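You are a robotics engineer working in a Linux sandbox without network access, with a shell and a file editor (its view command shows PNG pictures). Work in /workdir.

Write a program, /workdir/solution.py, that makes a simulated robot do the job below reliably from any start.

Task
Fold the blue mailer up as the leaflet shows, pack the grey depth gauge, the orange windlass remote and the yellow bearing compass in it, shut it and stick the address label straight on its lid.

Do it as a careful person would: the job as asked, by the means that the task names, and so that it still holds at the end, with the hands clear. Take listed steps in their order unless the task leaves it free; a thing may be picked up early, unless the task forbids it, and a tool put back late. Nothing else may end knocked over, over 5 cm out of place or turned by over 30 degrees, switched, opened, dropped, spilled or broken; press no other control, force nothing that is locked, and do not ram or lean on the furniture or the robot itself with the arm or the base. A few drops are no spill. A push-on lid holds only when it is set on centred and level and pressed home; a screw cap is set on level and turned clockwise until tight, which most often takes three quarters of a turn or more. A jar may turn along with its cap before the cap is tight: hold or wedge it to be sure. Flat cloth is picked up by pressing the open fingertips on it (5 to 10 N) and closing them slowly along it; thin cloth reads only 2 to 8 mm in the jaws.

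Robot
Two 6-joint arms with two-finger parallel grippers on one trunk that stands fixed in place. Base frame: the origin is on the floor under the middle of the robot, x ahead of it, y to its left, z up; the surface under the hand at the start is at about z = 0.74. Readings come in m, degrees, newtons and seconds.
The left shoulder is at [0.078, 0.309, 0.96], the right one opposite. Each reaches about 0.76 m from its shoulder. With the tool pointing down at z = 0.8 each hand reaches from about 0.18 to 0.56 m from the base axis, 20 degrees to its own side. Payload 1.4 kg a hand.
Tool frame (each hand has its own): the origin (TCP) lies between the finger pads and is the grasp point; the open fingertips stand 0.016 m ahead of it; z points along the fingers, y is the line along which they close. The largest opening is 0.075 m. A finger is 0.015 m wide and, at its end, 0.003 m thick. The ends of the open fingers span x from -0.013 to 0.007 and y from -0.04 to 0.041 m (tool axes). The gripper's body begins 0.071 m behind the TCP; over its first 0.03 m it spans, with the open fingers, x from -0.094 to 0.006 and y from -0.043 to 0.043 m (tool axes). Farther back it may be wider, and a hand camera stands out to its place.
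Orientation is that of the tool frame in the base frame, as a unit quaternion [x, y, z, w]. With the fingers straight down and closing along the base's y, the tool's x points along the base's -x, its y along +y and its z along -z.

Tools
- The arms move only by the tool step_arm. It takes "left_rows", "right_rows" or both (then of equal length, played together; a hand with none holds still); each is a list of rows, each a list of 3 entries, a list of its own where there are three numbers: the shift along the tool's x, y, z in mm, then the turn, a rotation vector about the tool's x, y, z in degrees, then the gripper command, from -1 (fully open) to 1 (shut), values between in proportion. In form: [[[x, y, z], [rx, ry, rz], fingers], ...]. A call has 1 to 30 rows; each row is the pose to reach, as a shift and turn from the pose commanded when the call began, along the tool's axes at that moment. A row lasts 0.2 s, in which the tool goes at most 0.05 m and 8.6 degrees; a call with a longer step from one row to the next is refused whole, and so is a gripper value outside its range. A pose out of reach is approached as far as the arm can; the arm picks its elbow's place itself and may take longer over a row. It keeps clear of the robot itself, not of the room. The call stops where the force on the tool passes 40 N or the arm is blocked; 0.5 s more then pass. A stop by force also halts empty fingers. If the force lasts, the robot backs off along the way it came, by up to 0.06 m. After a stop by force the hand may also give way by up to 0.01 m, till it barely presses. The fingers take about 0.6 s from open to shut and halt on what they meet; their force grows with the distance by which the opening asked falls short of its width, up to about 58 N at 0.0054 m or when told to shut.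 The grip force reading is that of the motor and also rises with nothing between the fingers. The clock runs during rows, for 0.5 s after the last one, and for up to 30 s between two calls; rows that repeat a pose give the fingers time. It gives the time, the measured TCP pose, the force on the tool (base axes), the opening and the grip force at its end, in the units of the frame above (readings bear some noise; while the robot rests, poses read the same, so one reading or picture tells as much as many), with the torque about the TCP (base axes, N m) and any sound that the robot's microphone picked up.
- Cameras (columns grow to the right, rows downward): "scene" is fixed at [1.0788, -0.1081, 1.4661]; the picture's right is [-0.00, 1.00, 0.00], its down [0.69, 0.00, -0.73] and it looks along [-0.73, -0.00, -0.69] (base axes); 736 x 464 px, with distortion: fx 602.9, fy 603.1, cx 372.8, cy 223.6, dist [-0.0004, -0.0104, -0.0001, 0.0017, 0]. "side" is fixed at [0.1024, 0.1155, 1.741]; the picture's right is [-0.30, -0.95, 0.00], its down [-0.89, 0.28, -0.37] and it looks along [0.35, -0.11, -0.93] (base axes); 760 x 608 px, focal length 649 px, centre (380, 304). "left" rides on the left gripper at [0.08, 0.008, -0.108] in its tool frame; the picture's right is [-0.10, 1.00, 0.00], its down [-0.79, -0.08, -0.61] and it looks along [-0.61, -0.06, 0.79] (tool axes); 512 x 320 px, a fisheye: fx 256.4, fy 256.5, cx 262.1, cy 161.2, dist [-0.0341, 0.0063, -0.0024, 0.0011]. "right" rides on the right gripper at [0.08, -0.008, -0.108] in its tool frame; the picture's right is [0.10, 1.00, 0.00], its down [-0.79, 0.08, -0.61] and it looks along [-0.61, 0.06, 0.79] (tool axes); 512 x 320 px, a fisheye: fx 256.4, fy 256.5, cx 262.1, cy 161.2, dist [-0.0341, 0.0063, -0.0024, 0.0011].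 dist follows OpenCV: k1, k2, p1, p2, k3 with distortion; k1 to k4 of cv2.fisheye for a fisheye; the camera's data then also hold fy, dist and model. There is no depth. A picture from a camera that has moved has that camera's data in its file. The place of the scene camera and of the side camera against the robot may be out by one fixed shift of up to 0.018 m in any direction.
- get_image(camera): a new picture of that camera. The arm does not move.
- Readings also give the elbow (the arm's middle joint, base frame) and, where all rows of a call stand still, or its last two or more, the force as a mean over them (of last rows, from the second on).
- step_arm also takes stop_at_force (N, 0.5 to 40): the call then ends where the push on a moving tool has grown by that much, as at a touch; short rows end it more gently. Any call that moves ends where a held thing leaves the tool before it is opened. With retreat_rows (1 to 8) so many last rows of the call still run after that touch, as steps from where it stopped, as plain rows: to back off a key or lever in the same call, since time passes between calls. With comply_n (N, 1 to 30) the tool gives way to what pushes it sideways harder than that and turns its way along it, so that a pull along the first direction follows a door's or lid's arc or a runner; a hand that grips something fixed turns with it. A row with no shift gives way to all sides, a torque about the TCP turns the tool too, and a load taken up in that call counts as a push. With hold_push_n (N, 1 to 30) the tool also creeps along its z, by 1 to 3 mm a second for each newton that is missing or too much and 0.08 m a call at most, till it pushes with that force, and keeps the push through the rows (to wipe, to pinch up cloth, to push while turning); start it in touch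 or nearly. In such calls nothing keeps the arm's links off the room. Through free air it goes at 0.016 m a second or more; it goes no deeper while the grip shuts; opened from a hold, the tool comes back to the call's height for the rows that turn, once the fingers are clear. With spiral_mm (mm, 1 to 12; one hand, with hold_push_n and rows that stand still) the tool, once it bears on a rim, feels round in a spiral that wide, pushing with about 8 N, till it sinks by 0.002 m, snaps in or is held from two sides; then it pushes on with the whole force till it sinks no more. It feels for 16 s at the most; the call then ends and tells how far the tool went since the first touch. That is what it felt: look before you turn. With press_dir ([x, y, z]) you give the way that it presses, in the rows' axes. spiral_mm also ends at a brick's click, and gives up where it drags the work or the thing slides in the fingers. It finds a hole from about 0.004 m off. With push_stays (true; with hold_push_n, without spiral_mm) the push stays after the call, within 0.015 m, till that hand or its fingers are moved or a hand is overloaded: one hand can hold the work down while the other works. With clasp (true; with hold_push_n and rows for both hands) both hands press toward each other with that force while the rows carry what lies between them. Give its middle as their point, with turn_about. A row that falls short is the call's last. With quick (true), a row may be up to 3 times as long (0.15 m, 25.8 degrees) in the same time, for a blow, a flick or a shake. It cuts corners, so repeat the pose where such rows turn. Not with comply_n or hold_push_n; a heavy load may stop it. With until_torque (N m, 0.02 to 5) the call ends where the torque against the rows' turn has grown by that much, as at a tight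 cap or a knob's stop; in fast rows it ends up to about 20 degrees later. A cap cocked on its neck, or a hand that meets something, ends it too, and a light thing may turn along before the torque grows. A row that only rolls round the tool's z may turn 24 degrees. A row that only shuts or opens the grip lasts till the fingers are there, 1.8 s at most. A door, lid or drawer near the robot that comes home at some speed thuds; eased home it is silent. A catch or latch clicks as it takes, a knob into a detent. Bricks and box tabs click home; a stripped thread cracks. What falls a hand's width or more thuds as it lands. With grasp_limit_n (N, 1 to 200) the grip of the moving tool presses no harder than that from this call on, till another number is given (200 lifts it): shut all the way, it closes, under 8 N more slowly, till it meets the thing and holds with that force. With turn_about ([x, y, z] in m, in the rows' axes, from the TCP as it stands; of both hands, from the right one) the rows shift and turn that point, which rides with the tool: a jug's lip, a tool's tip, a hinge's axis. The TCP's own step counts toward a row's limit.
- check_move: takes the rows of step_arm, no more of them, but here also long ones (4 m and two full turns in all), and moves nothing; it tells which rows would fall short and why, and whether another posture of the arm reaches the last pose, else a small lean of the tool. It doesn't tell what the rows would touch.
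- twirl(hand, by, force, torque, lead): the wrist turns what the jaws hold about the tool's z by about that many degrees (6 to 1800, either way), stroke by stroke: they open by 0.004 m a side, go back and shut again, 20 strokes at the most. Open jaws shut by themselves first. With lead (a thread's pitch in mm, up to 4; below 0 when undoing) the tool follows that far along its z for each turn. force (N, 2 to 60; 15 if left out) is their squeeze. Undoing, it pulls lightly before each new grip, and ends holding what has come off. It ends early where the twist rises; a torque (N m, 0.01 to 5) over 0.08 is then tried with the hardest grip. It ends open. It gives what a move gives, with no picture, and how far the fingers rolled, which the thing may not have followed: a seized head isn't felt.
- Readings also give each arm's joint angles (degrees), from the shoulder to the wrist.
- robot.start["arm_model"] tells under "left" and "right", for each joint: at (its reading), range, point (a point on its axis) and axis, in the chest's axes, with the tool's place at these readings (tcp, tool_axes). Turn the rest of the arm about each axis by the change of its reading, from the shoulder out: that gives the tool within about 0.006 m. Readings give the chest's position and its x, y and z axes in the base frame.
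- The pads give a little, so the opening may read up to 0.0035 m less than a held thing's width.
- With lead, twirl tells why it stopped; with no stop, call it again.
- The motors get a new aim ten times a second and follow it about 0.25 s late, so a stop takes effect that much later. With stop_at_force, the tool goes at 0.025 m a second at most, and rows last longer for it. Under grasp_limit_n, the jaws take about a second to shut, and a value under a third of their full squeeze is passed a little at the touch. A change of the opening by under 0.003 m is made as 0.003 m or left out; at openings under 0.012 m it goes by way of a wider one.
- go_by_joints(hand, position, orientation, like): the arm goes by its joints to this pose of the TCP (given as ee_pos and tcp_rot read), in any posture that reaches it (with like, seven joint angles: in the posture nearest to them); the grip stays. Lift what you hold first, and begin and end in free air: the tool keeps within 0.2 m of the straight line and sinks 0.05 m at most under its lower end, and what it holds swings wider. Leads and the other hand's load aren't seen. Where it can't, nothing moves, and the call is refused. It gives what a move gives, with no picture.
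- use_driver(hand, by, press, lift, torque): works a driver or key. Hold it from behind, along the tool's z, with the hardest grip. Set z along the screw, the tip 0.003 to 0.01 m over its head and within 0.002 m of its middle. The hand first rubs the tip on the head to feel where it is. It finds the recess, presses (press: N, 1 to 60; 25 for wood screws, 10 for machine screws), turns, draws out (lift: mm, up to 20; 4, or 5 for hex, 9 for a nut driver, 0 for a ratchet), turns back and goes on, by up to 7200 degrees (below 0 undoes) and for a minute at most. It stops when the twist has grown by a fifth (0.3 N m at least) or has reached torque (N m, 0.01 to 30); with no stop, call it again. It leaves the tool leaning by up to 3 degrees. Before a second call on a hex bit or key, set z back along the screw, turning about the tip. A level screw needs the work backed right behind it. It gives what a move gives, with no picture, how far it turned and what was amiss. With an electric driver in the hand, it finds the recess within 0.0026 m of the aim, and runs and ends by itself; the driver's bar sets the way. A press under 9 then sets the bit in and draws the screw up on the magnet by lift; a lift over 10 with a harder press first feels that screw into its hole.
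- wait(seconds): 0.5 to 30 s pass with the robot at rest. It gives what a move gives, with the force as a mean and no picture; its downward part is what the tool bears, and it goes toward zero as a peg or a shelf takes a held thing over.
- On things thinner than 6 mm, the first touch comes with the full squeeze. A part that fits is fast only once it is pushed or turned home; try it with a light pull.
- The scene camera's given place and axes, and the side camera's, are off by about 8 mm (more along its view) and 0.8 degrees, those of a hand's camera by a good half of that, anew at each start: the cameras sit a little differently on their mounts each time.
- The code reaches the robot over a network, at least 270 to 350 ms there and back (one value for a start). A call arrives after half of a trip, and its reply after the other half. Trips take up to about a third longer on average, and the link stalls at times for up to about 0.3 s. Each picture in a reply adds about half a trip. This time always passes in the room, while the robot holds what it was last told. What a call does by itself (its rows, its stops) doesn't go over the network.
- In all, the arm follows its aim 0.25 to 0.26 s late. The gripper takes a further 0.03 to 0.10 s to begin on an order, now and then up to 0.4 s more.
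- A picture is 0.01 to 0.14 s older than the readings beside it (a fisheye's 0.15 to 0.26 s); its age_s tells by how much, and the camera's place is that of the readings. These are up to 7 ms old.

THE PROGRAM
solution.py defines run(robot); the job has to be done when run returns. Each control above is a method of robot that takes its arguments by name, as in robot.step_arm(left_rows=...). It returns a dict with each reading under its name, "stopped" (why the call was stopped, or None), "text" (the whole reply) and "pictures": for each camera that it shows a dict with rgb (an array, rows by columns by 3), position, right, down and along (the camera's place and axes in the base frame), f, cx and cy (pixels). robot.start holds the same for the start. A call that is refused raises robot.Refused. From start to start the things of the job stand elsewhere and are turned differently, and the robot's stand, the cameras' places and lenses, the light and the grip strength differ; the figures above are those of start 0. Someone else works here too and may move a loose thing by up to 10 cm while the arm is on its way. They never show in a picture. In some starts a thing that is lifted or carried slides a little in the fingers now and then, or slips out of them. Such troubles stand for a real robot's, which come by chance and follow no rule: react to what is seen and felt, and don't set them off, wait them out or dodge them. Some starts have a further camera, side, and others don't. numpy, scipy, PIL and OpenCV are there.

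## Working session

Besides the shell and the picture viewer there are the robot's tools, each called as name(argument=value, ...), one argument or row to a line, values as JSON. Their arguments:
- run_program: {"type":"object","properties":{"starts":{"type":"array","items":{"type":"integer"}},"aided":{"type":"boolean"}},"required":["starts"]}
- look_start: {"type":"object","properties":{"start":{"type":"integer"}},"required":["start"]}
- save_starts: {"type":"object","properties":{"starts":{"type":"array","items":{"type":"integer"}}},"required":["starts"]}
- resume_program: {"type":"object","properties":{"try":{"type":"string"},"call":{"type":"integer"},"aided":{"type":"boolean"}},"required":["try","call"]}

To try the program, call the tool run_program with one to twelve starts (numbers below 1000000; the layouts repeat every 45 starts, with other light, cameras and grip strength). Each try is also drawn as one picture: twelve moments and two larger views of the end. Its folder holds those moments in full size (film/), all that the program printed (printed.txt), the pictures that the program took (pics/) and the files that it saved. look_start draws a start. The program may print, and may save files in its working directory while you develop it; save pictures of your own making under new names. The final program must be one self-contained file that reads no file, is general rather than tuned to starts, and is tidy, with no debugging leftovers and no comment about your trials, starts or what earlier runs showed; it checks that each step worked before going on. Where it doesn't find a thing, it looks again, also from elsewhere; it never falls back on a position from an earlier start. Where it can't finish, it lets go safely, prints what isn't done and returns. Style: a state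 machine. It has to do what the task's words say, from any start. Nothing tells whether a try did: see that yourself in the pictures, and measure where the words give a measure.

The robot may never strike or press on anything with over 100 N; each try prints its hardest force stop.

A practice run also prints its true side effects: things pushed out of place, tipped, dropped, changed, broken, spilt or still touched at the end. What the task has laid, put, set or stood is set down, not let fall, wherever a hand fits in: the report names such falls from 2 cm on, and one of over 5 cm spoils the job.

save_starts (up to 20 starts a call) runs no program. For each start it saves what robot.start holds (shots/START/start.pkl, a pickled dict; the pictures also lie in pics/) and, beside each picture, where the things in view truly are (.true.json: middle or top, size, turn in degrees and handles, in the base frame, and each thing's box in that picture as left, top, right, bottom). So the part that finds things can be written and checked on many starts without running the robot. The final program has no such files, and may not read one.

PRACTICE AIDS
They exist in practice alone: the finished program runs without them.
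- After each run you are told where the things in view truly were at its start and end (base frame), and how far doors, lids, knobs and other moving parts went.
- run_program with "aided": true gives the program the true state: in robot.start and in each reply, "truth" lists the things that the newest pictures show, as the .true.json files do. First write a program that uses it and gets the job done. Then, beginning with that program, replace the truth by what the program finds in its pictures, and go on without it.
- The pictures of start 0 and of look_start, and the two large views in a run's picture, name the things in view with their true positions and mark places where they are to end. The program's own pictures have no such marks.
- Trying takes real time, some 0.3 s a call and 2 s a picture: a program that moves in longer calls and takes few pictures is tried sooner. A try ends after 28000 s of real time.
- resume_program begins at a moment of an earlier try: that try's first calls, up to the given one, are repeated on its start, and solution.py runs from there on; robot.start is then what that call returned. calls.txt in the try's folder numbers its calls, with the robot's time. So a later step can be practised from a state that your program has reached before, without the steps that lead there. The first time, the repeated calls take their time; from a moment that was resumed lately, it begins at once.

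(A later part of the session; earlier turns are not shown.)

```bash
cd /workdir/dev; cat p44_things.py p45_eyes.py p50_work.py
```

```text
# ---------------------------------------------------------------- the things on the table

GROUND, GREYS = ('wood', 'green', 'blue'), ('grey', 'dark', 'white')
BOARD_TOP, FEEDER_TOP = TABLE + 0.009, TABLE + 0.075


def rounded(length, width, radius, middle=0.0):
    """The outline of a rectangle with round corners, its length along x."""
    return np.array([(middle + sx * (length / 2 - radius) + radius * math.cos(a), sy * (width / 2 - radius) + radius * math.sin(a))
                     for k, (sx, sy) in enumerate(((1, 1), (-1, 1), (-1, -1), (1, -1)))
                     for a in np.radians(90 * k + np.linspace(5, 85, 5))])


class Shape:
    """How a thing looks: outlines that have its own shades, within others (or a rim) that have the other shades."""

    def __init__(self, outlines, height, own, other=GROUND, around=None, turns=180):
        self.outlines, self.height, self.own, self.other, self.around, self.turns = outlines, height, own, other, around, turns
        self.half = abs(np.vstack(outlines)).max(0)

    def patterns(self, yaw, cell):
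        half = int((size(np.vstack(self.around or self.outlines)).max() + 0.026) / cell)
        inner, outer = np.zeros((2, 2 * half + 1, 2 * half + 1), np.uint8)
        for image, outlines in ((inner, self.outlines), (outer, self.around or ())):
            for outline in outlines:
                corners = (outline @ turn(Z, yaw)[:2, :2].T / cell + half)[:, ::-1]
                cv2.fillPoly(image, [(8 * corners).round().astype(np.int32)], 1, shift=3)
        if not self.around:
            outer = cv2.dilate(inner, np.ones((9, 9), np.uint8))
        outer &= 1 - inner
        return np.float32(inner / inner.sum()), np.float32(-(outer / outer.sum()))

    def rim(self, count=48):
        """Evenly spaced points of the first outline, and its normals there."""
        loop = np.vstack([self.outlines[0], self.outlines[0][:1]])
        way = np.r_[0, np.cumsum(size(np.diff(loop, axis=0)))]
        points, ahead = (vector(*(np.interp(np.arange(count) * way[-1] / count + on, way, c) for c in loop.T), 0)
                         for on in (0, 1e-4))
        return points, unit(cross(ahead - points, Z))


FEEDER = (0.039, 0.118, 0.12)
BLANK = Shape([panel[3] for panel in PANELS.values()], 0, ['blue'], ['wood', 'green', 'teal', 'orange', 'yellow'], turns=360)
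BOARD = Shape([rounded(0.28, 0.16, 0.002)], 0, ['green'], ['wood', 'blue'])
LABEL = Shape([rounded(0.09, 0.07, 0.001)], 0, ['white'], ['dark'], [rounded(*FEEDER[1:], 0.002, FEEDER[0])], 360)
LEAFLET = Shape([rounded(0.03, 0.42, 0.001, 0.015)], 0, GREYS, around=[rounded(0.055, 0.48, 0.001, 0.0025)], turns=360)
ITEMS = {'grey depth gauge': Shape([rounded(0.075, 0.052, 0.006)], 0.018, GREYS),
         'orange windlass remote': Shape([rounded(0.1, 0.042, 0.006)], 0.018, ['orange']),
         'yellow bearing compass': Shape([rounded(0.056, 0.056, 0.028)], 0.019, ['yellow'], turns=1)}


def search(views, shape, level, cell=0.004, step=10, region=(-0.15, 1.0, -0.85, 0.8)):
    """The place where the views best show a shape that stands at a level, and how well."""
    xs, ys = np.arange(*region[:2], cell), np.arange(*region[2:], cell)
    maps = np.array([view.from_above(view.evidence(shape.own, shape.other), level + shape.height / 2, xs, ys)
                     for view in views])
    evidence, best = (maps.sum(0) / np.maximum(abs(maps).sum(0), 1)).astype(np.float32), (-np.inf,)
    for yaw in range(0, shape.turns, step):
        inner, outer = (np.maximum(cv2.matchTemplate(np.pad(evidence, len(pattern) // 2), pattern, cv2.TM_CCORR), 0)
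                        for pattern in shape.patterns(yaw, cell))
        _, score, _, (j, i) = cv2.minMaxLoc(inner * outer)
        best = max(best, (math.sqrt(score), yaw, xs[i], ys[j]))
    return frame(turn(Z, best[1]), (best[2], best[3], level)), best[0]


def outline_match(views, shape, places, other=None, card=None):
    """How well the views show the shape's silhouette at each of the places, up to 1; card is what may hide it."""
    points, normals = shape.rim()
    places, middle = places[:, None], np.median(places, 0)
    total, count = 0, 0
    for view in views:
        eye = carry(inverse(frame(middle[:3, :3], middle[:3, 3])), view.eye)
        edge = points + scaled(Z, shape.height * (((eye - points) * normals).sum(1) < 0))
        seen = view.shows(view.project(carry(middle, edge))) & ~view.hidden(carry(middle, edge))
        if card is not None:
            seen &= first_hits(card, view.eye, carry(middle, edge + 0.004 * normals + 0.004 * Z))[0] > 0.995
        if seen.any():
            image = view.evidence(shape.own, other or shape.other)
            for out in (0.001, 0.0025, 0.004):
                inner, outer = (view.sample(image, view.project(carry(places, (edge + way * normals)[seen])))
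                                for way in (-out, out))
                total, count = total + (inner - outer).sum(1), count + 2 * seen.sum()
    return total / max(count, 100) + np.zeros(len(places))


def refine(views, shape, place, doubt, random, **options):
    """The best place within doubt (m along x, m along y, degrees) of the given one, and its match."""
    def places(tries):
        return place @ frame(turn(Z, tries[..., 2] * (shape.turns > 1)), tries * (1, 1, 0))

    best, match = optimise(lambda tries: outline_match(views, shape, places(tries), **options),
                           -np.array(doubt), doubt, random, 150, 7)
    return places(best), match


# ---------------------------------------------------------------- looking

def own_hand_mask(view, tool, opening):
    """Where a hand camera's picture shows the hand itself, or nothing."""
    finger = np.array([(0.007, 0, 0.016), (0.007, 0.003, 0.016), (-0.005, 0, 0.016), (-0.005, 0.003, 0.016),
                       (0.007, 0.007, -0.018), (0.007, 0.022, -0.055), (0.007, 0.022, -0.068), (0.007, 0, -0.068),
                       (-0.05, 0, -0.033), (-0.094, 0, -0.05), (-0.094, 0, -0.068)]) + (0, opening / 2, 0)
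    palm = np.array([(x, y, z) for x in (-0.094, 0.008) for y in (-0.05, 0, 0.05) for z in (-0.062, -0.1)])
    mask = np.zeros(view.rgb.shape[:2], np.uint8)
    for part in (finger, finger * (1, -1, 1), palm):
        cv2.fillConvexPoly(mask, cv2.convexHull(view.project(carry(tool, part)).round().astype(np.int32)), 1)
    rim = cv2.morphologyEx((view.smooth.max(2) < 14).astype(np.uint8), cv2.MORPH_OPEN, np.ones((5, 5), np.uint8))
    rim[:, 70:-70] = 0
    return cv2.dilate(mask | rim, np.ones((7, 7), np.uint8))


class Eyes:
    """Takes pictures with the cameras' corrected places, and calibrates the arms and cameras on the flat blank."""

    ERROR_DOUBT = np.array([(1, 1, 1, 3, 2.5, 2.5), (0, 0.05, 0.12, 0.2, 0.2, 0)])
    STAND_DOUBT = np.array([0.01, 0.008, 0.006, 0.01, 0.02, 0.001])
    MOUNT_DOUBT = np.array([0.004, 0.004, 0.008, 0.007, 0.007, 0.007])

    def __init__(self, motion):
        self.robot, self.arms = motion.robot, motion.arms
        self.fixed = {name: None for name in self.robot.start['pictures'] if name not in SIDE}
        self.calibrated = False

    def view(self, camera):
        view = View(self.robot.get_image(camera=camera)['pictures'][camera])
        view.camera = camera
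        margin = (0, 0, 0, 0.008 if self.calibrated else 0.02)
        view.robot = np.vstack([arm_balls(arm.true.frames(arm.joints), arm.opening) + margin
                                for hand, arm in self.arms.items() if hand != camera])
        if camera in SIDE:
            arm = self.arms[camera]
            arm.seen = np.zeros(6)
            view.reading = arm.reading
            view.nominal = inverse(arm.nominal.tool(arm.reading)) @ view.pose
            view.pose = arm.pose @ view.nominal @ arm.mount
            view.mask = own_hand_mask(view, arm.pose, arm.opening)
            view.slack = (joint_twists(arm.true.frames(arm.joints)).T * np.radians(SLACK) if self.calibrated
                          else free_twists(view.eye, 0.012, 3))
        elif self.fixed[camera] is None:
            view.slack = free_twists(view.eye, 0.008, 0.6)
        else:
            view.pose, view.slack = self.fixed[camera], free_twists(view.eye, 0.001, 0.1)
        return view

    def learn(self, fit):
        """Keeps what a fit shows of where each hand is."""
        for k, view in enumerate(fit.views):
            if view.camera in SIDE:
                self.arms[view.camera].seen = SLACK * fit.x[fit.part(2 + k)]

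    def calibrate(self, place, views):
        """Finds the joints' errors, the cameras' places and the blank's place; returns it and the misfit."""
        sights = []
        for view in views:
            fit = Fit(Mailer(place), [view], np.zeros((6, 0)), {}, rounds=11)
            if view.camera in SIDE and fit.quality > 0.5:
                doubt = view.slack @ np.linalg.inv(fit.information[-6:, -6:] + np.eye(6)) @ view.slack.T
                frames = self.arms[view.camera].nominal.frames(view.reading)
                slack = joint_twists(frames).T * np.radians(SLACK)
                whiten = np.linalg.inv(np.linalg.cholesky(doubt + slack @ slack.T))
                sights.append((view, np.array([np.ones(6), gravity_torque(frames)]), whiten))

        def unpack(x):
            arms = {hand: (part[:12].reshape(2, 6) * self.ERROR_DOUBT + (0 * SAG, SAG),
                           Linkage(hand, small_motion(part[12:18] * self.STAND_DOUBT)),
                           small_motion(part[18:] * self.MOUNT_DOUBT))
                    for hand, part in zip(SIDE, x[3:].reshape(2, 24))}
            return place @ frame(turn(Z, x[2]), (0.01 * x[0], 0.01 * x[1], 0)) @ inverse(place), arms

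        def misfits(x):
            moved, arms = unpack(x)
            rows = []
            for view, terms, whiten in sights:
                errors, linkage, mount = arms[view.camera]
                camera = linkage.tool(view.reading + (errors * terms).sum(0)) @ view.nominal @ mount
                seen = moved @ view.pose
                off = rotvec(seen[:3, :3] @ camera[:3, :3].T)
                rows.append(whiten @ np.r_[seen[:3, 3] - camera[:3, 3] - cross(off, camera[:3, 3]), off])
            return np.array(rows)

        x, weights = np.zeros(51), np.ones((len(sights), 1))
        for _ in range(4):
            x = least_squares(lambda x: np.r_[(misfits(x) * weights).ravel(), x], x, max_nfev=6, x_scale=1.0).x
            sizes = np.sqrt((misfits(x) ** 2).mean(1))
            weights = 1 / np.sqrt(1 + (sizes[:, None] / 1.5) ** 4)
        moved, arms = unpack(x)
        for hand, arm in self.arms.items():
            arm.errors, arm.true, arm.mount = arms[hand]
        for view in views:
            if view.camera in self.fixed:
                self.fixed[view.camera] = moved @ view.pose
        good = [view.camera for (view, _, _), size in zip(sights, sizes) if size < 2]
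        self.calibrated = min(good.count(hand) for hand in SIDE) >= 5
        return moved @ place, sizes


# ---------------------------------------------------------------- moving about and watching the mailer

def level_doubt(place, metres, degrees, lift=0.0, tilt=0.0):
    return free_twists(place[:3, 3], (metres, metres, lift), (tilt, tilt, degrees))


class Manoeuvre:
    """Named lists of steps, and further margins and a liking by which to choose among such manoeuvres."""

    def __init__(self, margins=(), liking=0.0, **parts):
        self.parts, self.margins, self.liking = parts, margins, liking

    def __getitem__(self, name):
        return self.parts[name]

    @property
    def steps(self):
        return [step for part in self.parts.values() for step in part]


class Workplace:
    """The robot, the room and the mailer as they are known, and the ways to move among them and look again."""

    def __init__(self, robot):
        self.motion = Motion(robot)
        self.arms = self.motion.arms
        self.eyes = Eyes(self.motion)
        self.room = Room()
        self.random = np.random.default_rng(0)
        self.mailer = None

    def posture(self, hand):
        arm = self.arms[hand]
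        return Posture(arm, arm.joints_at(arm.goal), max(arm.opening, arm.grip), arm.load)

    def sweep(self, hand, manoeuvre):
        """All the room that an arm takes in a manoeuvre, as one posture."""
        arm, steps = self.arms[hand], [step for step in manoeuvre.steps if step.card is not None]
        posture = Posture(arm, np.array([arm.true.solve(step.pose)[0] for step in steps]),
                          np.array([step.opening for step in steps]))
        keep = np.r_[0:2 * len(FINGER):3, 2 * len(FINGER):posture.balls.shape[1]]
        posture.balls, posture.told = posture.balls[:, keep].reshape(-1, 4), posture.told[:, keep].reshape(-1, 4)
        return posture

    def margins(self, hand, manoeuvre, other):
        """[..., margin]: the least margins of a manoeuvre, or of a stack of them."""
        arm, steps = self.arms[hand], [step for step in manoeuvre.steps if step.card is not None]
        solved = [arm.true.solve(step.pose) for step in steps]
        reach = np.min([np.minimum(joint_margin(joints) + 4, stretch - 3) for joints, stretch in solved], 0) / 10
        least = np.full(reach.shape + (6,), 2.0)
        least[..., 0] = reach
        near = reach > min(0, np.median(reach))
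        least[~near, 1:] = -3
        for step, (joints, _) in zip(steps, solved):
            load = step.yielding(arm.true.frames(joints))
            posture = Posture(arm, joints[near], np.broadcast_to(step.opening, reach.shape)[near], load[near])
            least[near] = np.minimum(least[near], self.room.margins(posture, step.card.frames(), other, step.touch))
        return np.concatenate([least] + [np.broadcast_to(m, reach.shape)[..., None] for m in manoeuvre.margins], -1)

    def plan(self, hand, build, bounds, other=None):
        """The arguments of build, within bounds, that give the best manoeuvre, and its least margin."""
        def rate(tries):
            manoeuvre = build(*tries.T)
            margins = self.margins(hand, manoeuvre, other)
            least = margins.min(-1)
            return (np.minimum(least, 0.9) + 0.3 * np.clip(margins, -3, 1.6).mean(-1)
                    + manoeuvre.liking * np.clip(least + 0.5, 0, 1))

        best = optimise(rate, *zip(*bounds), self.random)[0]
        return best, self.margins(hand, build(*best[:, None]), other).min()

    def travel(self, hand, pose, opening, held=None, settle=True):
        """Takes a hand through free air to a pose."""
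        arm = self.arms[hand]
        if arm.adrift:
            self.motion.anchor(hand)
        way, angle = apart(arm.meant, pose)
        if way > 0.12 or angle > 25:
            arm.seen = np.zeros(6)
        end = arm.true.solve(pose)[0]
        route = self.room.route(arm, end, max(opening, arm.opening), self.mailer.frames(), self.posture(OTHER[hand]), held)
        if route is None:
            raise Setback(f'no free way for the {hand} hand')
        self.motion.move(hand, [Step(arm.true.tool(joints), opening) for joints in route])
        if settle:
            self.motion.settle([hand])

    def park(self, hand, opening=OPEN):
        """Takes a hand aside, its camera toward the mailer."""
        s = SIDE[hand]
        self.travel(hand, frame(leaning(-70 * s, 0, -10), (0.31, 0.36 * s, 0.97)), opening, settle=False)

    def look(self, cameras, metres=0.003, degrees=1.0, folds=(), lift=0.0, tilt=0.0):
        """Fits the mailer to new pictures; the arguments say how far it may be from where it was taken to be."""
        views = [self.eyes.view(camera) for camera in cameras]
        doubt = {name: 0.7 for name in NAMES[1:]} | dict(folds)
        poses = [view.pose for view in views]
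        fit = Fit(self.mailer, views, level_doubt(self.mailer.place, metres, degrees, lift, tilt), doubt)
        if fit.quality < 0.62:
            for view, pose in zip(views, poses):
                view.pose = pose
            guess = seek(views, self.mailer, 0.11, 35, {}, self.random)
            other = Fit(guess, views, level_doubt(guess.place, 0.005, 2.5, lift, tilt), doubt)
            fit = other if other.quality > fit.quality + 0.1 else fit
        self.eyes.learn(fit)
        self.mailer = fit.mailer
        return fit

    def gaze(self, hand, point, opening=OPEN, bearing=None):
        """Takes a hand to where its camera has a clear view of a point, if it can from the given bearing."""
        arm, card = self.arms[hand], self.mailer.frames()

        def build(yaw, about_x, about_y, distance, up):
            rotation = leaning(yaw, about_x, about_y)
            way = turned(rotation, turned(turn(Y, -up), Z))
            eye = point - scaled(way, distance)
            pose = tool_at(rotation, eye, CAMERA)
            joints = arm.true.solve(pose)[0]
            hidden = first_hits(card, point + 0.005 * Z, np.atleast_2d(eye))[0] < 1
            wish = 0 if bearing is None else 0.5 * way @ bearing
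            return Manoeuvre([(-way[..., 2] - 0.5) / 0.2, 2 - 3 * hidden],
                             wish - abs(joints - arm.joints).sum(-1) / 900, hover=[Step(pose, opening, card=self.mailer)])

        best, margin = self.plan(hand, build, [(-180, 180), (-45, 45), (-45, 35), (0.2, 0.32), (42, 58)], self.posture(OTHER[hand]))
        if margin < 0.3:
            raise Setback(f'no place for the {hand} hand to look from')
        self.travel(hand, build(*best)['hover'][0].pose, opening, settle=False)

    def sights_of(self, hand, count):
        """Joint angles from which a hand's camera looks at the blank."""
        yaw, about_x, about_y, u, v, height = self.random.uniform(
            (-180, -45, -40, -0.08, -0.06, 0.18), (180, 45, 35, 0.16, 0.14, 0.3), (60 * count, 6)).T
        rotation = leaning(yaw, about_x, about_y)
        gaze = turned(rotation, (-0.61, 0, 0.79))
        eye = carry(self.mailer.place, vector(u, SIDE[hand] * v, 0)) + scaled(gaze, height / gaze[:, 2])
        joints, stretch = self.arms[hand].true.solve(tool_at(rotation, eye, CAMERA))
        good = (gaze[:, 2] < -0.6) & (rotation[:, 2, 2] < -0.6) & (np.minimum(joint_margin(joints), stretch) > 8)
        return joints[good][:count]

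    def next_sights(self, seen):
        """For both hands at once: the sights most unlike those so far that a straight move leads to."""
        card, choices = self.mailer.frames(), []
        starts = {hand: arm.joints_at(arm.goal) for hand, arm in self.arms.items()}
        for pair in zip(*(self.sights_of(hand, 400) for hand in SIDE)):
            ends = dict(zip(SIDE, pair))
            postures = {hand: Posture(self.arms[hand], np.linspace(starts[hand], ends[hand], 16), OPEN) for hand in SIDE}
            margins = np.min([self.room.margins(postures[hand], card, postures[OTHER[hand]])[:, 1:].min(1)
                              for hand in SIDE], 0)
            if margins[-1] > 1.6 and margins.min() > min(1.6, margins[0] - 0.1):
                novelty = sum(min([80.0] + [size(ends[hand] - old[hand]) for old in seen]) for hand in SIDE)
                choices.append((novelty - 0.25 * max(abs(ends[hand] - starts[hand]).sum() for hand in SIDE), ends))
                if len(choices) == 6:
                    break
        if not choices:
            raise Setback('no free place to look at the blank from')
        return max(choices, key=lambda choice: choice[0])[1]

    def find_blank(self):
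        """The flat blank's place from the fixed cameras; returns their views."""
        views = [self.eyes.view(camera) for camera in self.eyes.fixed]
        place = search(views, BLANK, TABLE, 0.006, 4)[0]
        fit = Fit(Mailer(place), views, level_doubt(place, 0.012, 2.5), {})
        if fit.quality < 0.35:
            raise Setback('the flat mailer is not to be seen')
        self.mailer = fit.mailer
        return views

    def survey(self):
        """Looks at the flat blank from many sides with both hands, to learn where the hands truly are."""
        self.find_blank()
        place = self.mailer.place
        self.room.add('leaflet', place @ shift(0.5, 0, 0.17), (0.15, 0.3, 0.17))
        self.room.add('all', place @ shift(0, 0, 0), (0.5, 0.2, 0.015))
        for hand, s in SIDE.items():
            self.room.add(hand, place @ shift(0.15, 0.42 * s, 0.045), (0.35, 0.24, 0.045))
        seen, views = [], []
        for _ in range(8):
            seen.append(self.next_sights(seen))
            self.motion.play({hand: [Step(arm.true.tool(seen[-1][hand]), OPEN)] * 2 for hand, arm in self.arms.items()},
                             speed=0.035)
            views += [self.eyes.view(hand) for hand in SIDE]
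        views += [self.eyes.view(camera) for camera in self.eyes.fixed]
        place, self.sizes = self.eyes.calibrate(place, views)
        self.mailer = Mailer(place)
        for name in ('all', *SIDE):
            del self.room.boxes[name]
        if not self.eyes.calibrated:
            raise Setback('the views of the blank do not agree')
```

```bash
cd /workdir/dev; cat p55_flap.py p56_lid.py p57_pack.py p58_label.py
```

```text
# ---------------------------------------------------------------- ways to fold a flap
# Each of these builds a manoeuvre from a few numbers, or a stack of manoeuvres from arrays of them.

FINGER_RIM = np.array([(x, side * np.interp(-z, (-0.016, 0, 0.03, 0.055), (0.0025, 0.004, 0.012, 0.022)), z)
                       for z in np.arange(TIP, -0.05, -0.003) for x in (0.007, z - 0.021) for side in (1, -1)])
CREASE_MOMENTS = (0.6, 1.1)


def depth_inside(name, points, way=None):
    """How far points of the flat blank lie inside a panel, or how far it is from them to its outline along a way."""
    bounds = BOUNDS[NAMES.index(name)]
    bounds = bounds[size(bounds[:, :2]) > 0]
    depths = bounds[:, 2] - points[..., :2] @ bounds[:, :2].T
    if way is not None:
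        depths = depths / np.maximum(way[..., :2] @ bounds[:, :2].T, 0.01)
    return depths.min(-1)


class Flap:
    """A panel's own frame: x runs out from its crease, y along the crease, z out of its inner face."""

    def __init__(self, mailer, name):
        _, point, axis, outline = PANELS[name]
        self.flat = frame(np.array([cross(Z, axis), -axis, Z]).T, point)
        self.frame, self.name = mailer.panel(name) @ self.flat, name
        self.axes, self.run = self.frame[:3, :3], -axis.sum()
        own = (outline - point[:2]) @ self.flat[:2, :2]
        self.length, self.moment = own[:, 0].max(), CREASE_MOMENTS[abs(axis).argmax()] * np.ptp(own[:, 1])

    def point(self, along, out, up=0.0):
        """along is the blank's u or v, whichever runs along the crease."""
        return carry(self.frame, vector(out, self.run * along, up))

    def folding(self, degrees):
        """The motion of the flap when it is folded further."""
        return hinge(self.frame[:3, 3], -self.axes[:, 1], degrees)

    def inside(self, along, out, way=None):
        return depth_inside(self.name, carry(self.flat, vector(out, self.run * along, 0)),
                            None if way is None else turned(self.flat, way))


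def corner(lean):
    """The x of the fingertip's corner that leads when the tool leans about its y."""
    return 0.0005 - 0.0055 * np.tanh(lean / 3)


def sign(x):
    return np.where(x < 0, -1.0, 1.0)


def backed_off(pose, distance):
    return pose @ shift(0, 0, -distance)


def edge_pinch(mailer, name, along, flip, lean, top):
    """Lifts a flap by top degrees: one fingertip bears down on its crease while the other squeezes its edge."""
    flap, flip, press, rest = Flap(mailer.folded({name: 0}), name), sign(flip), 17, mailer.folds[name]
    span = flap.length * math.cos(math.radians(rest)) + 0.004
    touch = [n for n in NAMES if CARRIED[NAMES.index(n), NAMES.index(name)]]

    def step(angle=0, out=0.0, tilt=0, height=0.0, force=0.0, share=0.0, told=None, card=None, opening=span):
        rotation = flap.axes @ turn(Y, math.degrees(CARD / span) + tilt) @ leaning(-90 * flip, 0, lean)
        foot = flap.point(along, opening - 0.005 + out, height - CARD / 2)
        pose = flap.folding(angle) @ tool_at(rotation, foot, vector(corner(lean), flip * opening / 2, TIP))
        at = carry(pose, vector(corner(lean), flip * opening * (share - 0.5), TIP))
        return Step(pose, opening, -force * Z, at, card, touch, told)

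    if rest < 3:
        hover = step(0, 0.005, 3, 0.015, card=mailer)
        land = [step(0, 0.005, 3), step(0, 0.005, 3, 0, 2, 1), step(0, -0.001, 3, 0, 0.5, 1), step(force=3, share=0.5),
                step(force=press, share=0.15, card=mailer)]
    else:
        wide = min(span + 0.01, OPEN)
        hover = step(height=0.015 + flap.length * math.sin(math.radians(rest)), card=mailer, opening=wide)
        land = [step(0, 0, -2, 0.002, opening=wide), step(0, 0, -2, 0.002, press, card=mailer, opening=wide)]
    return Manoeuvre(
        liking=top / 60 - (lean / 50) ** 2, hover=[hover], land=land,
        squeeze=[step(force=press, share=0.15 * (rest < 3), told=span / 2)] * 3,
        lift=[step(top * k / 12, force=press, told=span / 2, card=mailer if k % 6 == 0 else None) for k in range(1, 13)],
        leave=[step(top, force=press / 2, told=OPEN), step(top, told=OPEN, card=mailer),
               step(top, height=0.035 + 0.6 * flap.length * math.sin(math.radians(rest)), told=OPEN, card=mailer)])


def springs_to(top):
    """Where a crease comes to rest after it was held at top degrees for a while."""
    return 0.59 * top - 4


def bending(mailer, *legs):
    """The mailer's states on the way through these folds, each with the share of its full moment that each crease has."""
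    rest, most, now, states = dict(mailer.folds), dict(mailer.folds), mailer.folds, []
    for leg in legs:
        count = 1 + int(max(abs(angle - now[name]) for name, angle in leg.items()) / 24)
        for share in np.arange(1, count + 1) / count:
            state = mailer.folded(now | {name: now[name] + share * (angle - now[name]) for name, angle in leg.items()})
            state.efforts = {}
            for name, angle in state.folds.items():
                most[name] = max(most[name], angle)
                rest[name] = min(max(rest[name], springs_to(most[name])), angle)
                state.efforts[name] = (angle - rest[name]) / 42
            states.append(state)
        now = states[-1].folds
    return states


def crank(mailer, name, creases, fold, ease, press, along, out, slant, flip, gap=0.022):
    """Takes a flap by its faces and leads it through the states of fold and of ease, bearing down meanwhile.

    creases are those that bend, from the flap inward; the last one takes the downward push.
    """
    first, touch, heading = Flap(mailer, name), [name], turn(Z, slant)
    depth = np.clip(first.inside(along, out, heading[..., 0]), 0, 0.06)
    held = tool_at(heading @ turn(Y, 90) @ leaning(90 * sign(flip)), vector(out, first.run * along, 0))

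    def step(state, loaded=True, opening=CARD, told=0, back=0.0):
        pose = Flap(state, name).frame @ backed_off(held, back)
        if not loaded:
            return Step(pose, opening, card=state, touch=touch, told=told)
        outer, root = Flap(state, creases[0]), Flap(state, creases[-1])
        at, foot = (f.point((pose[..., :3, 3] - f.frame[:3, 3]) @ f.axes[:, 1] * f.run, 0) for f in (outer, root))
        own, inner = (state.efforts[f.name] * f.moment for f in (outer, root))
        down = -press * max(state.efforts.values()) * Z
        return Step(pose, opening, (inner - own) / root.length * root.axes[:, 2] + down, at, state, touch, told,
                    cross(foot - at, down) - own * outer.axes[:, 1])

    last = (fold + ease)[-1]
    return Manoeuvre(
        margins=[(first.inside(along, out) - 0.008) / 0.005, (0.045 - depth) / 0.015],
        hover=[Step(first.frame @ backed_off(held, depth + 0.014), gap, card=mailer)],
        enter=[step(mailer, False, gap, gap)], shut=[Step(first.frame @ held, CARD, told=0)] * 2,
        fold=[step(state) for state in fold], ease=[step(state) for state in ease],
        leave=[step(last, False, gap, gap, back) for back in (0, 0, depth + 0.016)])


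def bearing(flap, rotation, along, depth, clear=0.0):
    """The pose in which the shut fingers bear on a flap's edge or outer face, where they touch, and a margin."""
    local = flap.axes.T @ rotation
    past = local[..., 2, 2] < 0
    down = unit(vector(np.where(past, local[..., 0, 2], -1), 0, local[..., 2, 2] * past))
    away = vector(np.maximum(-down[..., 2], 1e-3), 0, np.minimum(down[..., 0], -0.05))
    tip = vector(flap.length, flap.run * along, 0) + scaled(down, depth)
    rim = (FINGER_RIM - (0, 0, TIP)) @ np.swapaxes(local, -1, -2) + tip[..., None, :]
    needed = np.minimum((-CARD / 2 - rim[..., 2]) / away[..., 2:], (flap.length - rim[..., 0]) / away[..., :1]).max(-1)
    pose = flap.frame @ tool_at(local, tip + scaled(away, needed + clear))
    contact = flap.point(along, flap.length - depth * np.clip(local[..., 2, 2] * 4, 0, 1))
    return pose, contact, np.minimum((-away[..., 2] - 0.3) / 0.35, (0.02 - needed) / 0.008)


def crease_force(state, name, crease, contact):
    """The force at a point of a panel that just bends a crease."""
    flap, root = Flap(state, name), Flap(state, crease)
    lever = (contact - root.frame[:3, 3]) @ flap.axes[:, 0]
    return scaled(flap.axes[:, 2], root.moment / np.maximum(lever, 0.02))


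def push(states, name, along, depth, *angles):
    """Folds a flap through the states with the shut fingers; angles are those of the tool at the start and end."""
    begin, end, touch, margins = np.array(angles[:3]), np.array(angles[3:]), [name], []
    folds = [state.folds[name] for state in states]

    def step(state, clear=0.0, effort=0.0):
        share = (state.folds[name] - folds[0]) / (max(folds) - folds[0])
        rotation = states[0].place[:3, :3] @ leaning(*(begin + share * (end - begin)))
        pose, contact, margin = bearing(Flap(state, name), rotation, along, depth, clear)
        margins.append(margin)
        return Step(pose, 0, effort * crease_force(state, name, name, contact), contact, state, touch)

    enter, leave = step(states[0], 0.006), step(states[-1], 0.008)
    fold = [step(state, 0, min(1, (state.folds[name] - folds[0]) / 28)) for state in states[:-1]]
    ease = [step(state, 0, (state.folds[name] - folds[-1]) / (max(folds) - folds[-1]))
            for state in states[-3::-1] if state.folds[name] > folds[-1]]
    return Manoeuvre(
        margins=[np.min(margins, 0)], liking=-(abs(end - begin).sum(0) / 300) ** 2,
        hover=[Step(backed_off(enter.pose, depth + 0.014), 0, card=states[0], touch=touch)], enter=[enter], fold=fold,
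        leave=ease + [leave, Step(backed_off(leave.pose, depth + 0.016), 0, card=states[-1], touch=touch)])


def roll(mailer, side, along, depth, yaw, first_tilt, first_lean, lean, seat):
    """Raises a side wall by its inner wall, rolls that over the ears and presses its tabs home with the palm."""
    outer, top, inner = touch = [side + part for part in (' outer', ' top', ' inner')]
    flip, margins, base = SIDE[side], [], Flap(mailer.folded({outer: 0}), outer)
    rest, out, tilt = np.array([mailer.folds[name] for name in touch]), 0.04, 26

    def state(folds):
        return mailer.folded(dict(zip(touch, np.maximum(folds, rest))))

    def raising(folds, share, effort, clear=0.0):
        card = state(folds)
        rotation = (base.axes @ turn(Y, first_tilt + share * (tilt - first_tilt))
                    @ leaning(-90 * flip + yaw * (1 - share), 0, first_lean + share * (lean - first_lean)))
        flap = Flap(card, inner)
        pose, contact, margin = bearing(flap, rotation, along, depth + share * (flap.length - out - depth), clear)
        margins.append(margin)
        return Step(pose, 0, effort * crease_force(card, inner, outer, contact), contact, card, touch)

    def rolling(folds, tilt, opening=None, crease=inner, told=None):
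        card = state(folds)
        rotation = base.axes @ turn(Y, tilt) @ leaning(-90 * flip, 0, lean)
        contact = Flap(card, inner).point(along, out, -CARD / 2 - 0.0015)
        force = crease_force(card, inner, crease, contact)
        if opening is None:
            opening = (CARD / 2 - (contact - base.frame[:3, 3]) @ base.axes[:, 0]) / math.cos(math.radians(tilt)) - 0.0015
            force = force * Z
        pose = tool_at(rotation, contact, vector(corner(lean), -flip * (opening / 2 + 0.0015), TIP))
        return Step(pose, opening, force, contact, card, touch, told)

    def seating(above, force=0.0, cant=0.0, opening=0.016, card=None):
        ridge = base.point(seat, -0.0034, 0.0685 + above)
        pose = tool_at(base.axes @ turn(Y, -cant) @ leaning(-90 * flip, 0, -46), ridge, (0.006, 0, -0.071))
        return Step(pose, opening, -force * Z, ridge, card, touch)

    enter, home = raising((0, 0, 0), 0, 0, 0.006), state((90, 90, 90))
    lift = [raising(folds, share, effort) for folds, share, effort in (
        ((0, 0, 0), 0, 0), ((7, 3, rest[2] + 4), 0.1, 0.7), ((18, 6, rest[2] + 8), 0.25, 1), ((32, 8, 28), 0.5, 1),
        ((48, 8, 30), 0.8, 1), ((64, 8, 30), 1, 1))]
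    return Manoeuvre(
        margins=[np.min(margins, 0)], liking=-((lean + 25) / 60) ** 2 - (yaw / 90) ** 2,
        hover=[Step(backed_off(enter.pose, depth + 0.014), 0, card=mailer, touch=touch)], enter=[enter], lift=lift,
        spread=[rolling((66, 8, 30), tilt, opening, outer) for opening in np.linspace(0, OPEN, 6)],
        stand=[rolling(folds, tilt, OPEN, outer) for folds in ((80, 8, 30), (90, 10, 36), (90, 10, 48))],
        over=[rolling((90, 10, 62), tilt, OPEN), rolling((90, 10, 76), tilt, 0.064), rolling((90, 10, 88), tilt)],
        down=[rolling(folds, less) for folds, less in (((90, 10, 102), 22), ((90, 14, 116), 17), ((90, 26, 122), 11),
                                                        ((90, 42, 122), 4))],
        lean=[seating(0.014, card=home), seating(0.01, 0, 7)],
        seat=[seating(0.003, 4, 8), seating(0, 12, 8), seating(0, 20, 8, card=home)],
        rock=[step for cant in (13, 15, 17, 17) for step in (seating(0, 22, 5, 0.021), seating(0, 22, 5), seating(0, 22, cant))],
        leave=[seating(0.006), seating(0.006, opening=0.024), seating(0.075, opening=0.024, card=home)])


def bear_down(states, panels, u, v, yaw, lean, opening=0.04, press=15):
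    """Holds the mailer down with both fingertips on one of its flat panels."""
    place = states[0].place
    pose = place @ tool_at(leaning(yaw, 0, lean), vector(u, v, CARD), vector(corner(lean), 0, TIP))
    across = turned(turn(Z, yaw), Y)[..., :2] * (opening / 2 + 0.002)
    tips = vector(u, v) + np.array([across, -across])
    inside = np.max([depth_inside(name, tips).min(0) for name in panels], 0)
    return Manoeuvre(
        margins=[(inside - 0.003) / 0.006],
        hover=[Step(shift(0, 0, 0.025) @ pose, opening, card=states[0])],
        land=[Step(pose, opening), Step(pose, opening, -press * Z)],
        stay=[Step(pose, opening, -press * Z, card=state, touch=panels) for state in states],
        leave=[Step(pose, opening), Step(shift(0, 0, 0.025) @ pose, opening, card=states[-1])])


def wall_grip(mailer, places, side, along, depth, lean, flip, press=12):
    """Takes the mailer by a finished side wall, carries it through the places and holds it down at the last."""
    touch, thick = [side + part for part in (' outer', ' top', ' inner', ' front ear', ' back ear')], 0.0095
    held = tool_at(leaning(90 + 90 * sign(flip), 0, lean), vector(along, SIDE[side] * 0.1, 0.07 - depth))
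    last = Mailer(places[-1], mailer.folds)

    def step(card, opening=thick, told=0, up=0.0, down=0.0):
        return Step(card.place @ shift(0, 0, up) @ held, opening, -down * Z, None, card, touch, told)

    return Manoeuvre(
        margins=[(0.05 - abs(along)) / 0.01], liking=-(lean / 60) ** 2,
        hover=[step(mailer, 0.03, 0.03, depth + 0.02)], enter=[step(mailer, 0.03, 0.03)], shut=[step(mailer)] * 2,
        carry=[step(Mailer(place, mailer.folds)) for place in places], stay=[step(last, down=press)],
        leave=[step(last), step(last, 0.03, 0.03), step(last, 0.03, 0.03), step(last, 0.03, 0.03, depth + 0.02)])


# ---------------------------------------------------------------- ways to close the lid

TUCK_LEVER, LID_LEVER = 0.041, 0.024


def squeeze(states, name, along, out, lean, cant, flip):
    """Folds one of the lid's flaps far over with one fingertip while the other finger lies behind the lid."""
    flip, touch, base = sign(flip), [name, 'lid'], Flap(states[0].folded({name: 0}), name)
    local = turn(Y, cant) @ turn(Z, lean) @ turn(Y, 90) @ leaning(90 * flip)
    lead = 0.0005 - 0.0055 * np.tanh(local[..., 0, 0] * 20)
    foot = Flap(states[0], 'lid').frame[:3, 3]

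    def step(state, clear=0.0, wider=0.0):
        flap, angle = Flap(state, name), state.folds[name]
        contact = flap.point(along, out, -CARD / 2 - clear)
        height = (contact - base.frame[:3, 3]) @ base.axes[:, 2]
        opening = np.maximum((height + CARD / 2 + 0.002) / abs(local[..., 2, 1]) - 0.003 * (angle < 90), 0.006) + wider
        side = flip * (opening / 2 + 0.003 * (angle < 90) - wider / 2)
        pose = tool_at(base.axes @ local, contact, vector(lead, side, TIP))
        way = unit(foot - contact - scaled(Flap(state, 'lid').axes[:, 1], (foot - contact) @ Flap(state, 'lid').axes[:, 1]))
        force = state.efforts[name] * flap.moment / out * math.sin(math.radians(angle)) * (clear == 0)
        return Step(pose, opening, scaled(way if name == 'tuck' else -base.axes[:, 0], force), contact, state, touch)

    first, last = states[0], states[-1]
    first.efforts = {name: 0}
    free = step(last, 0.001, 0.014)
    return Manoeuvre(
        margins=[(Flap(first, name).inside(along, out) - 0.008) / 0.005], liking=-(cant / 40) ** 2,
        hover=[step(first, 0.022)], enter=[step(first, 0.005)], fold=[step(state) for state in states[1:-1]],
        leave=[step(last), free, Step(backed_off(free.pose, 0.06), free.opening, card=last, touch=touch)])


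def shutting(mailer, tuck=108):
    """The mailer's states while the lid is tipped over, its tuck is bent in, and that is led down behind the front wall."""
    rest = mailer.folds['tuck']
    states = bending(mailer, {'lid': max(20, mailer.folds['lid'] + 3), 'tuck': rest + 5}, {'lid': 52, 'tuck': rest + 11},
                     {'lid': 53, 'tuck': 82}, {'lid': 53.5, 'tuck': 95}, {'lid': 54, 'tuck': tuck - 3}, {'lid': 55, 'tuck': tuck},
                     *({'lid': angle} for angle in (58, 61, 64, 68)), {'lid': 73, 'tuck': tuck - 3})
    for state in states:
        state.lever = np.interp(state.folds['lid'], (55, 73), (TUCK_LEVER, 0.027))
        lid, flap = Flap(state, 'lid'), Flap(state, 'tuck')
        push = 0.7 * state.efforts['tuck'] * flap.moment / state.lever * flap.axes[:, 2]
        closing = cross(flap.point(0, state.lever) - lid.point(0, 0), push) @ -lid.axes[:, 1]
        state.steadying = max((1.3 * state.efforts['lid'] * lid.moment - closing) / LID_LEVER, 0)
    first = sum(state.folds['tuck'] < rest + 12 for state in states)
    return states[:first], states[first:]


def lead_tuck(mailer, along, first_tilt, last_tilt, lean, flip, tuck=108):
    """One fingertip on the tuck tips the lid over, bends the tuck in and leads it behind the front wall."""
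    tipping, leading = shutting(mailer, tuck)

    def step(state, clear=0.0):
        flap = Flap(state, 'tuck')
        tilt = first_tilt + np.interp(state.folds['lid'] + state.folds['tuck'], (50, 150), (0, 1)) * (last_tilt - first_tilt)
        rotation = mailer.place[:3, :3] @ turn(Y, -tilt) @ leaning(90 * sign(flip), 0, lean)
        lever = getattr(state, 'lever', TUCK_LEVER)
        contact = flap.point(along, lever, -CARD / 2 - clear)
        edge = 0.002 * np.clip(4 * rotation[..., 1] @ flap.axes[:, 2], -1, 1)
        force = np.zeros(3) if clear else max(0.7 * state.efforts['tuck'] * flap.moment / lever, 2.0) * flap.axes[:, 2]
        return Step(tool_at(rotation, contact, vector(corner(lean), edge, TIP)), 0, force, contact, state, ['tuck'])

    last = leading[-1]
    return Manoeuvre(
        liking=last_tilt / 100 - (lean / 60) ** 2 - (along / 0.05) ** 2 - (first_tilt / 60) ** 2,
        hover=[step(mailer, 0.02)], enter=[step(mailer, 0.004)], tip=[step(state) for state in tipping],
        lead=[step(state) for state in leading], leave=[step(last, 0.006), step(last, 0.03)])


def steady(mailer, along, yaw, about_x, about_y, tuck=108):
    """The other hand bears on the lid close to its hinge, which keeps the mailer from sliding away."""
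    tipping, leading = shutting(mailer, tuck)
    rotation = mailer.place[:3, :3] @ leaning(yaw, about_x, about_y)

    def step(state, clear=0.0, force=0.0):
        lid = Flap(state, 'lid')
        contact = lid.point(along, LID_LEVER, -CARD / 2 - clear)
        lead = np.tanh(8 * lid.axes[:, 2] @ rotation)
        pose = tool_at(rotation, contact, vector(0.0005 + 0.0055 * lead[..., 0], 0.002 * lead[..., 1], TIP))
        return Step(pose, 0, force * lid.axes[:, 2], contact, state, ['lid', 'back'])

    local = Flap(leading[0], 'lid').axes[:, 2] @ rotation
    shut = [mailer.folded({'lid': angle, 'tuck': 180 - angle}) for angle in (81, 90)]
    return Manoeuvre(
        margins=[(local[..., 2] + local[..., 0] - 0.1) / 0.3, (local[..., 2] - 0.55) / 0.2], liking=local[..., 2],
        hover=[step(tipping[-1], 0.02)], enter=[step(tipping[-1], 0.002)],
        lead=[step(state, 0, state.steadying) for state in leading], hold=[step(leading[-1], 0, 11)],
        press=[step(state, 0, 13) for state in shut], leave=[step(shut[-1]), step(shut[-1], 0.03)])


def press_lid(mailer, along, back, yaw, tilt, lean, down=10):
    """Presses the lid shut with the shut fingers."""
    rotation = mailer.place[:3, :3] @ turn(Y, -tilt) @ leaning(yaw, 0, lean)

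    def step(state, clear=0.0, effort=0.0, down=0.0):
        lid = Flap(state, 'lid')
        contact = lid.point(along, lid.length - back, -CARD / 2 - clear - 0.002)
        force = scaled(unit(lid.axes[:, 2] - Z), effort * lid.moment / (lid.length - back)) - down * Z
        return Step(tool_at(rotation, contact, vector(corner(lean), 0, TIP)), 0, force, contact, state, ['lid', 'tuck'])

    states = bending(mailer, {'lid': 66}, {'lid': 78}, {'lid': 90})
    return Manoeuvre(liking=-(lean / 60) ** 2 - (along / 0.1) ** 2 - (tilt / 60) ** 2,
                     hover=[step(mailer, 0.025)], enter=[step(mailer, 0.005)],
                     press=[step(state, 0, state.efforts['lid']) for state in states] + [step(states[-1], 0, 1, down)],
                     leave=[step(states[-1]), step(states[-1], 0.02), step(states[-1], 0.06)])


# ---------------------------------------------------------------- ways to handle the items

SLOTS = dict(zip(ITEMS, ((0.012, 0.051), (0.006, -0.002), (0.008, -0.056))))


def item_balls(shape):
    """An item as balls in its own frame."""
    (length, width), radius = shape.half - 0.011, 0.012
    return np.array([(x, y, shape.height / 2, radius) for x in np.linspace(-length, length, 4) for y in (-width, 0, width)])


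def item_grip(shape, along, lean, flip):
    """The tool's pose in the frame of an item that it holds across its width."""
    return tool_at(leaning(90 - 90 * sign(flip), 0, lean), vector(along, 0, 0.0055), vector(corner(lean), 0, TIP))


def take(mailer, shape, place, grip, askew, tilt):
    """Takes an item up; the jaws may come down askew, and then turn it as they shut."""
    width, middle = 2 * shape.half[1], np.array([0, 0, shape.height / 2])
    slant = np.radians(askew) * (shape.turns > 1)
    chord = width / np.cos(slant) + 0.014 * abs(np.tan(slant))
    opening = np.minimum(chord + 0.016, OPEN)
    pose = place @ frame(turn(Z, askew)) @ hinge(middle, X, tilt) @ grip
    return Manoeuvre(
        margins=[(OPEN - chord) / 0.008], liking=-(slant / 0.6) ** 2 - (tilt / 15) ** 2,
        hover=[Step(backed_off(pose, 0.04), opening, card=mailer)], enter=[Step(pose, opening, card=mailer)],
        shut=[Step(pose, width, told=0)] * 2,
        lift=[Step(shift(0, 0, 0.01) @ pose, width, told=0), Step(backed_off(shift(0, 0, 0.015) @ pose, 0.03), width, card=mailer, told=0)])


def lay(mailer, shape, place, grip, cant, drop=0.09):
    """Lowers an item to its place, canted about its length, and lets it go."""
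    width = 2 * shape.half[1]
    pose = place @ hinge(vector(0, -sign(cant) * shape.half[1], 0), X, cant) @ grip
    free = shift(*(mailer.place[:3, 0] * -0.005)) @ pose
    return Manoeuvre(
        liking=-(cant / 20) ** 2, hover=[Step(shift(0, 0, drop) @ free, width, card=mailer, told=0)],
        lower=[Step(shift(0, 0, up) @ free, width, card=mailer, told=0) for up in (0.05, 0.025)]
        + [Step(shift(0, 0, 0.006) @ pose, width, told=0), Step(pose, width, -2 * Z, told=0)],
        leave=[Step(pose, width + 0.005, card=mailer)] * 2
        + [Step(shift(0, 0, up) @ free, width + 0.005, card=mailer) for up in (0.035, 0.08)])


def joined(**manoeuvres):
    return Manoeuvre([margin for m in manoeuvres.values() for margin in m.margins], sum(m.liking for m in manoeuvres.values()),
                     **{name + ' ' + part: steps for name, m in manoeuvres.items() for part, steps in m.parts.items()})


# ---------------------------------------------------------------- ways to handle the label

LABEL_SPOT, LABEL_HOLD = (0.0, -0.02, 0.0703), -0.035


def label_grip(across, askew, pitch, flip):
    """The tool's pose in the label's frame when it holds the end that stands out from the feeder."""
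    rotation = turn(Y, pitch) @ turn(Z, askew) @ turn(Y, -90) @ leaning(90 * sign(flip))
    return tool_at(rotation, vector(LABEL_HOLD, across, 0), (0.001, 0, TIP))


def label_point(pitch):
    """From the label's frame as it lies to its frame once it is free in fingers that are pitched down."""
    return hinge(vector(LABEL_HOLD, 0, 0), Y, pitch)


def peel(mailer, place, across, askew, pitch, flip):
    """Takes the label by its free end and peels it off the feeder."""
    pose, gap = place @ label_grip(across, askew, pitch, flip), 0.02
    margins = [(0.031 - abs(across)) / 0.005, (0.04 + across * np.sign(askew) - 0.03 * abs(np.sin(np.radians(askew)))) / 0.03]
    lift = [place @ shift(0.1 * length, 0, 0.45 * length) @ inverse(place) @ pose for length in (0.02, 0.05, 0.08)]
    return Manoeuvre(
        margins=margins, hover=[Step(place @ shift(-0.03, 0, 0.03 * np.tan(np.radians(pitch))) @ inverse(place) @ pose, gap, card=mailer)],
        enter=[Step(pose, gap, card=mailer)], shut=[Step(pose, 0)] * 2,
        lift=[Step(up, 0) for up in lift] + [Step(shift(0, 0, 0.035) @ lift[-1], 0, card=mailer)])


def apply_label(mailer, grip, pitch, about, slope):
    """Lays the held label on the lid, far end first, and draws the finger out from under it."""
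    spot = mailer.place @ frame(turn(Z, 90 + 90 * sign(about)), LABEL_SPOT)

    def step(share, up, opening=0.0, back=0.0, touch=('lid',)):
        rise, length = np.radians(share * slope), LABEL.half[0] - LABEL_HOLD
        pose = spot @ shift(length * (1 - np.cos(rise)), 0, length * np.sin(rise) + up) @ label_point(slope - pitch) @ grip
        return Step(backed_off(pose, back), opening, card=mailer, touch=touch)

    return Manoeuvre(
        liking=-((slope - 15) / 40) ** 2, hover=[step(1, 0.02, touch=())],
        lower=[step(1, 0.003), step(0.7, 0.003), step(0.4, 0.003), step(0, 0.004)],
        leave=[step(0, 0.007, 0.008), step(0, 0.001, 0.008, 0.025), step(0, 0.02, 0.008, 0.035, ())])
```

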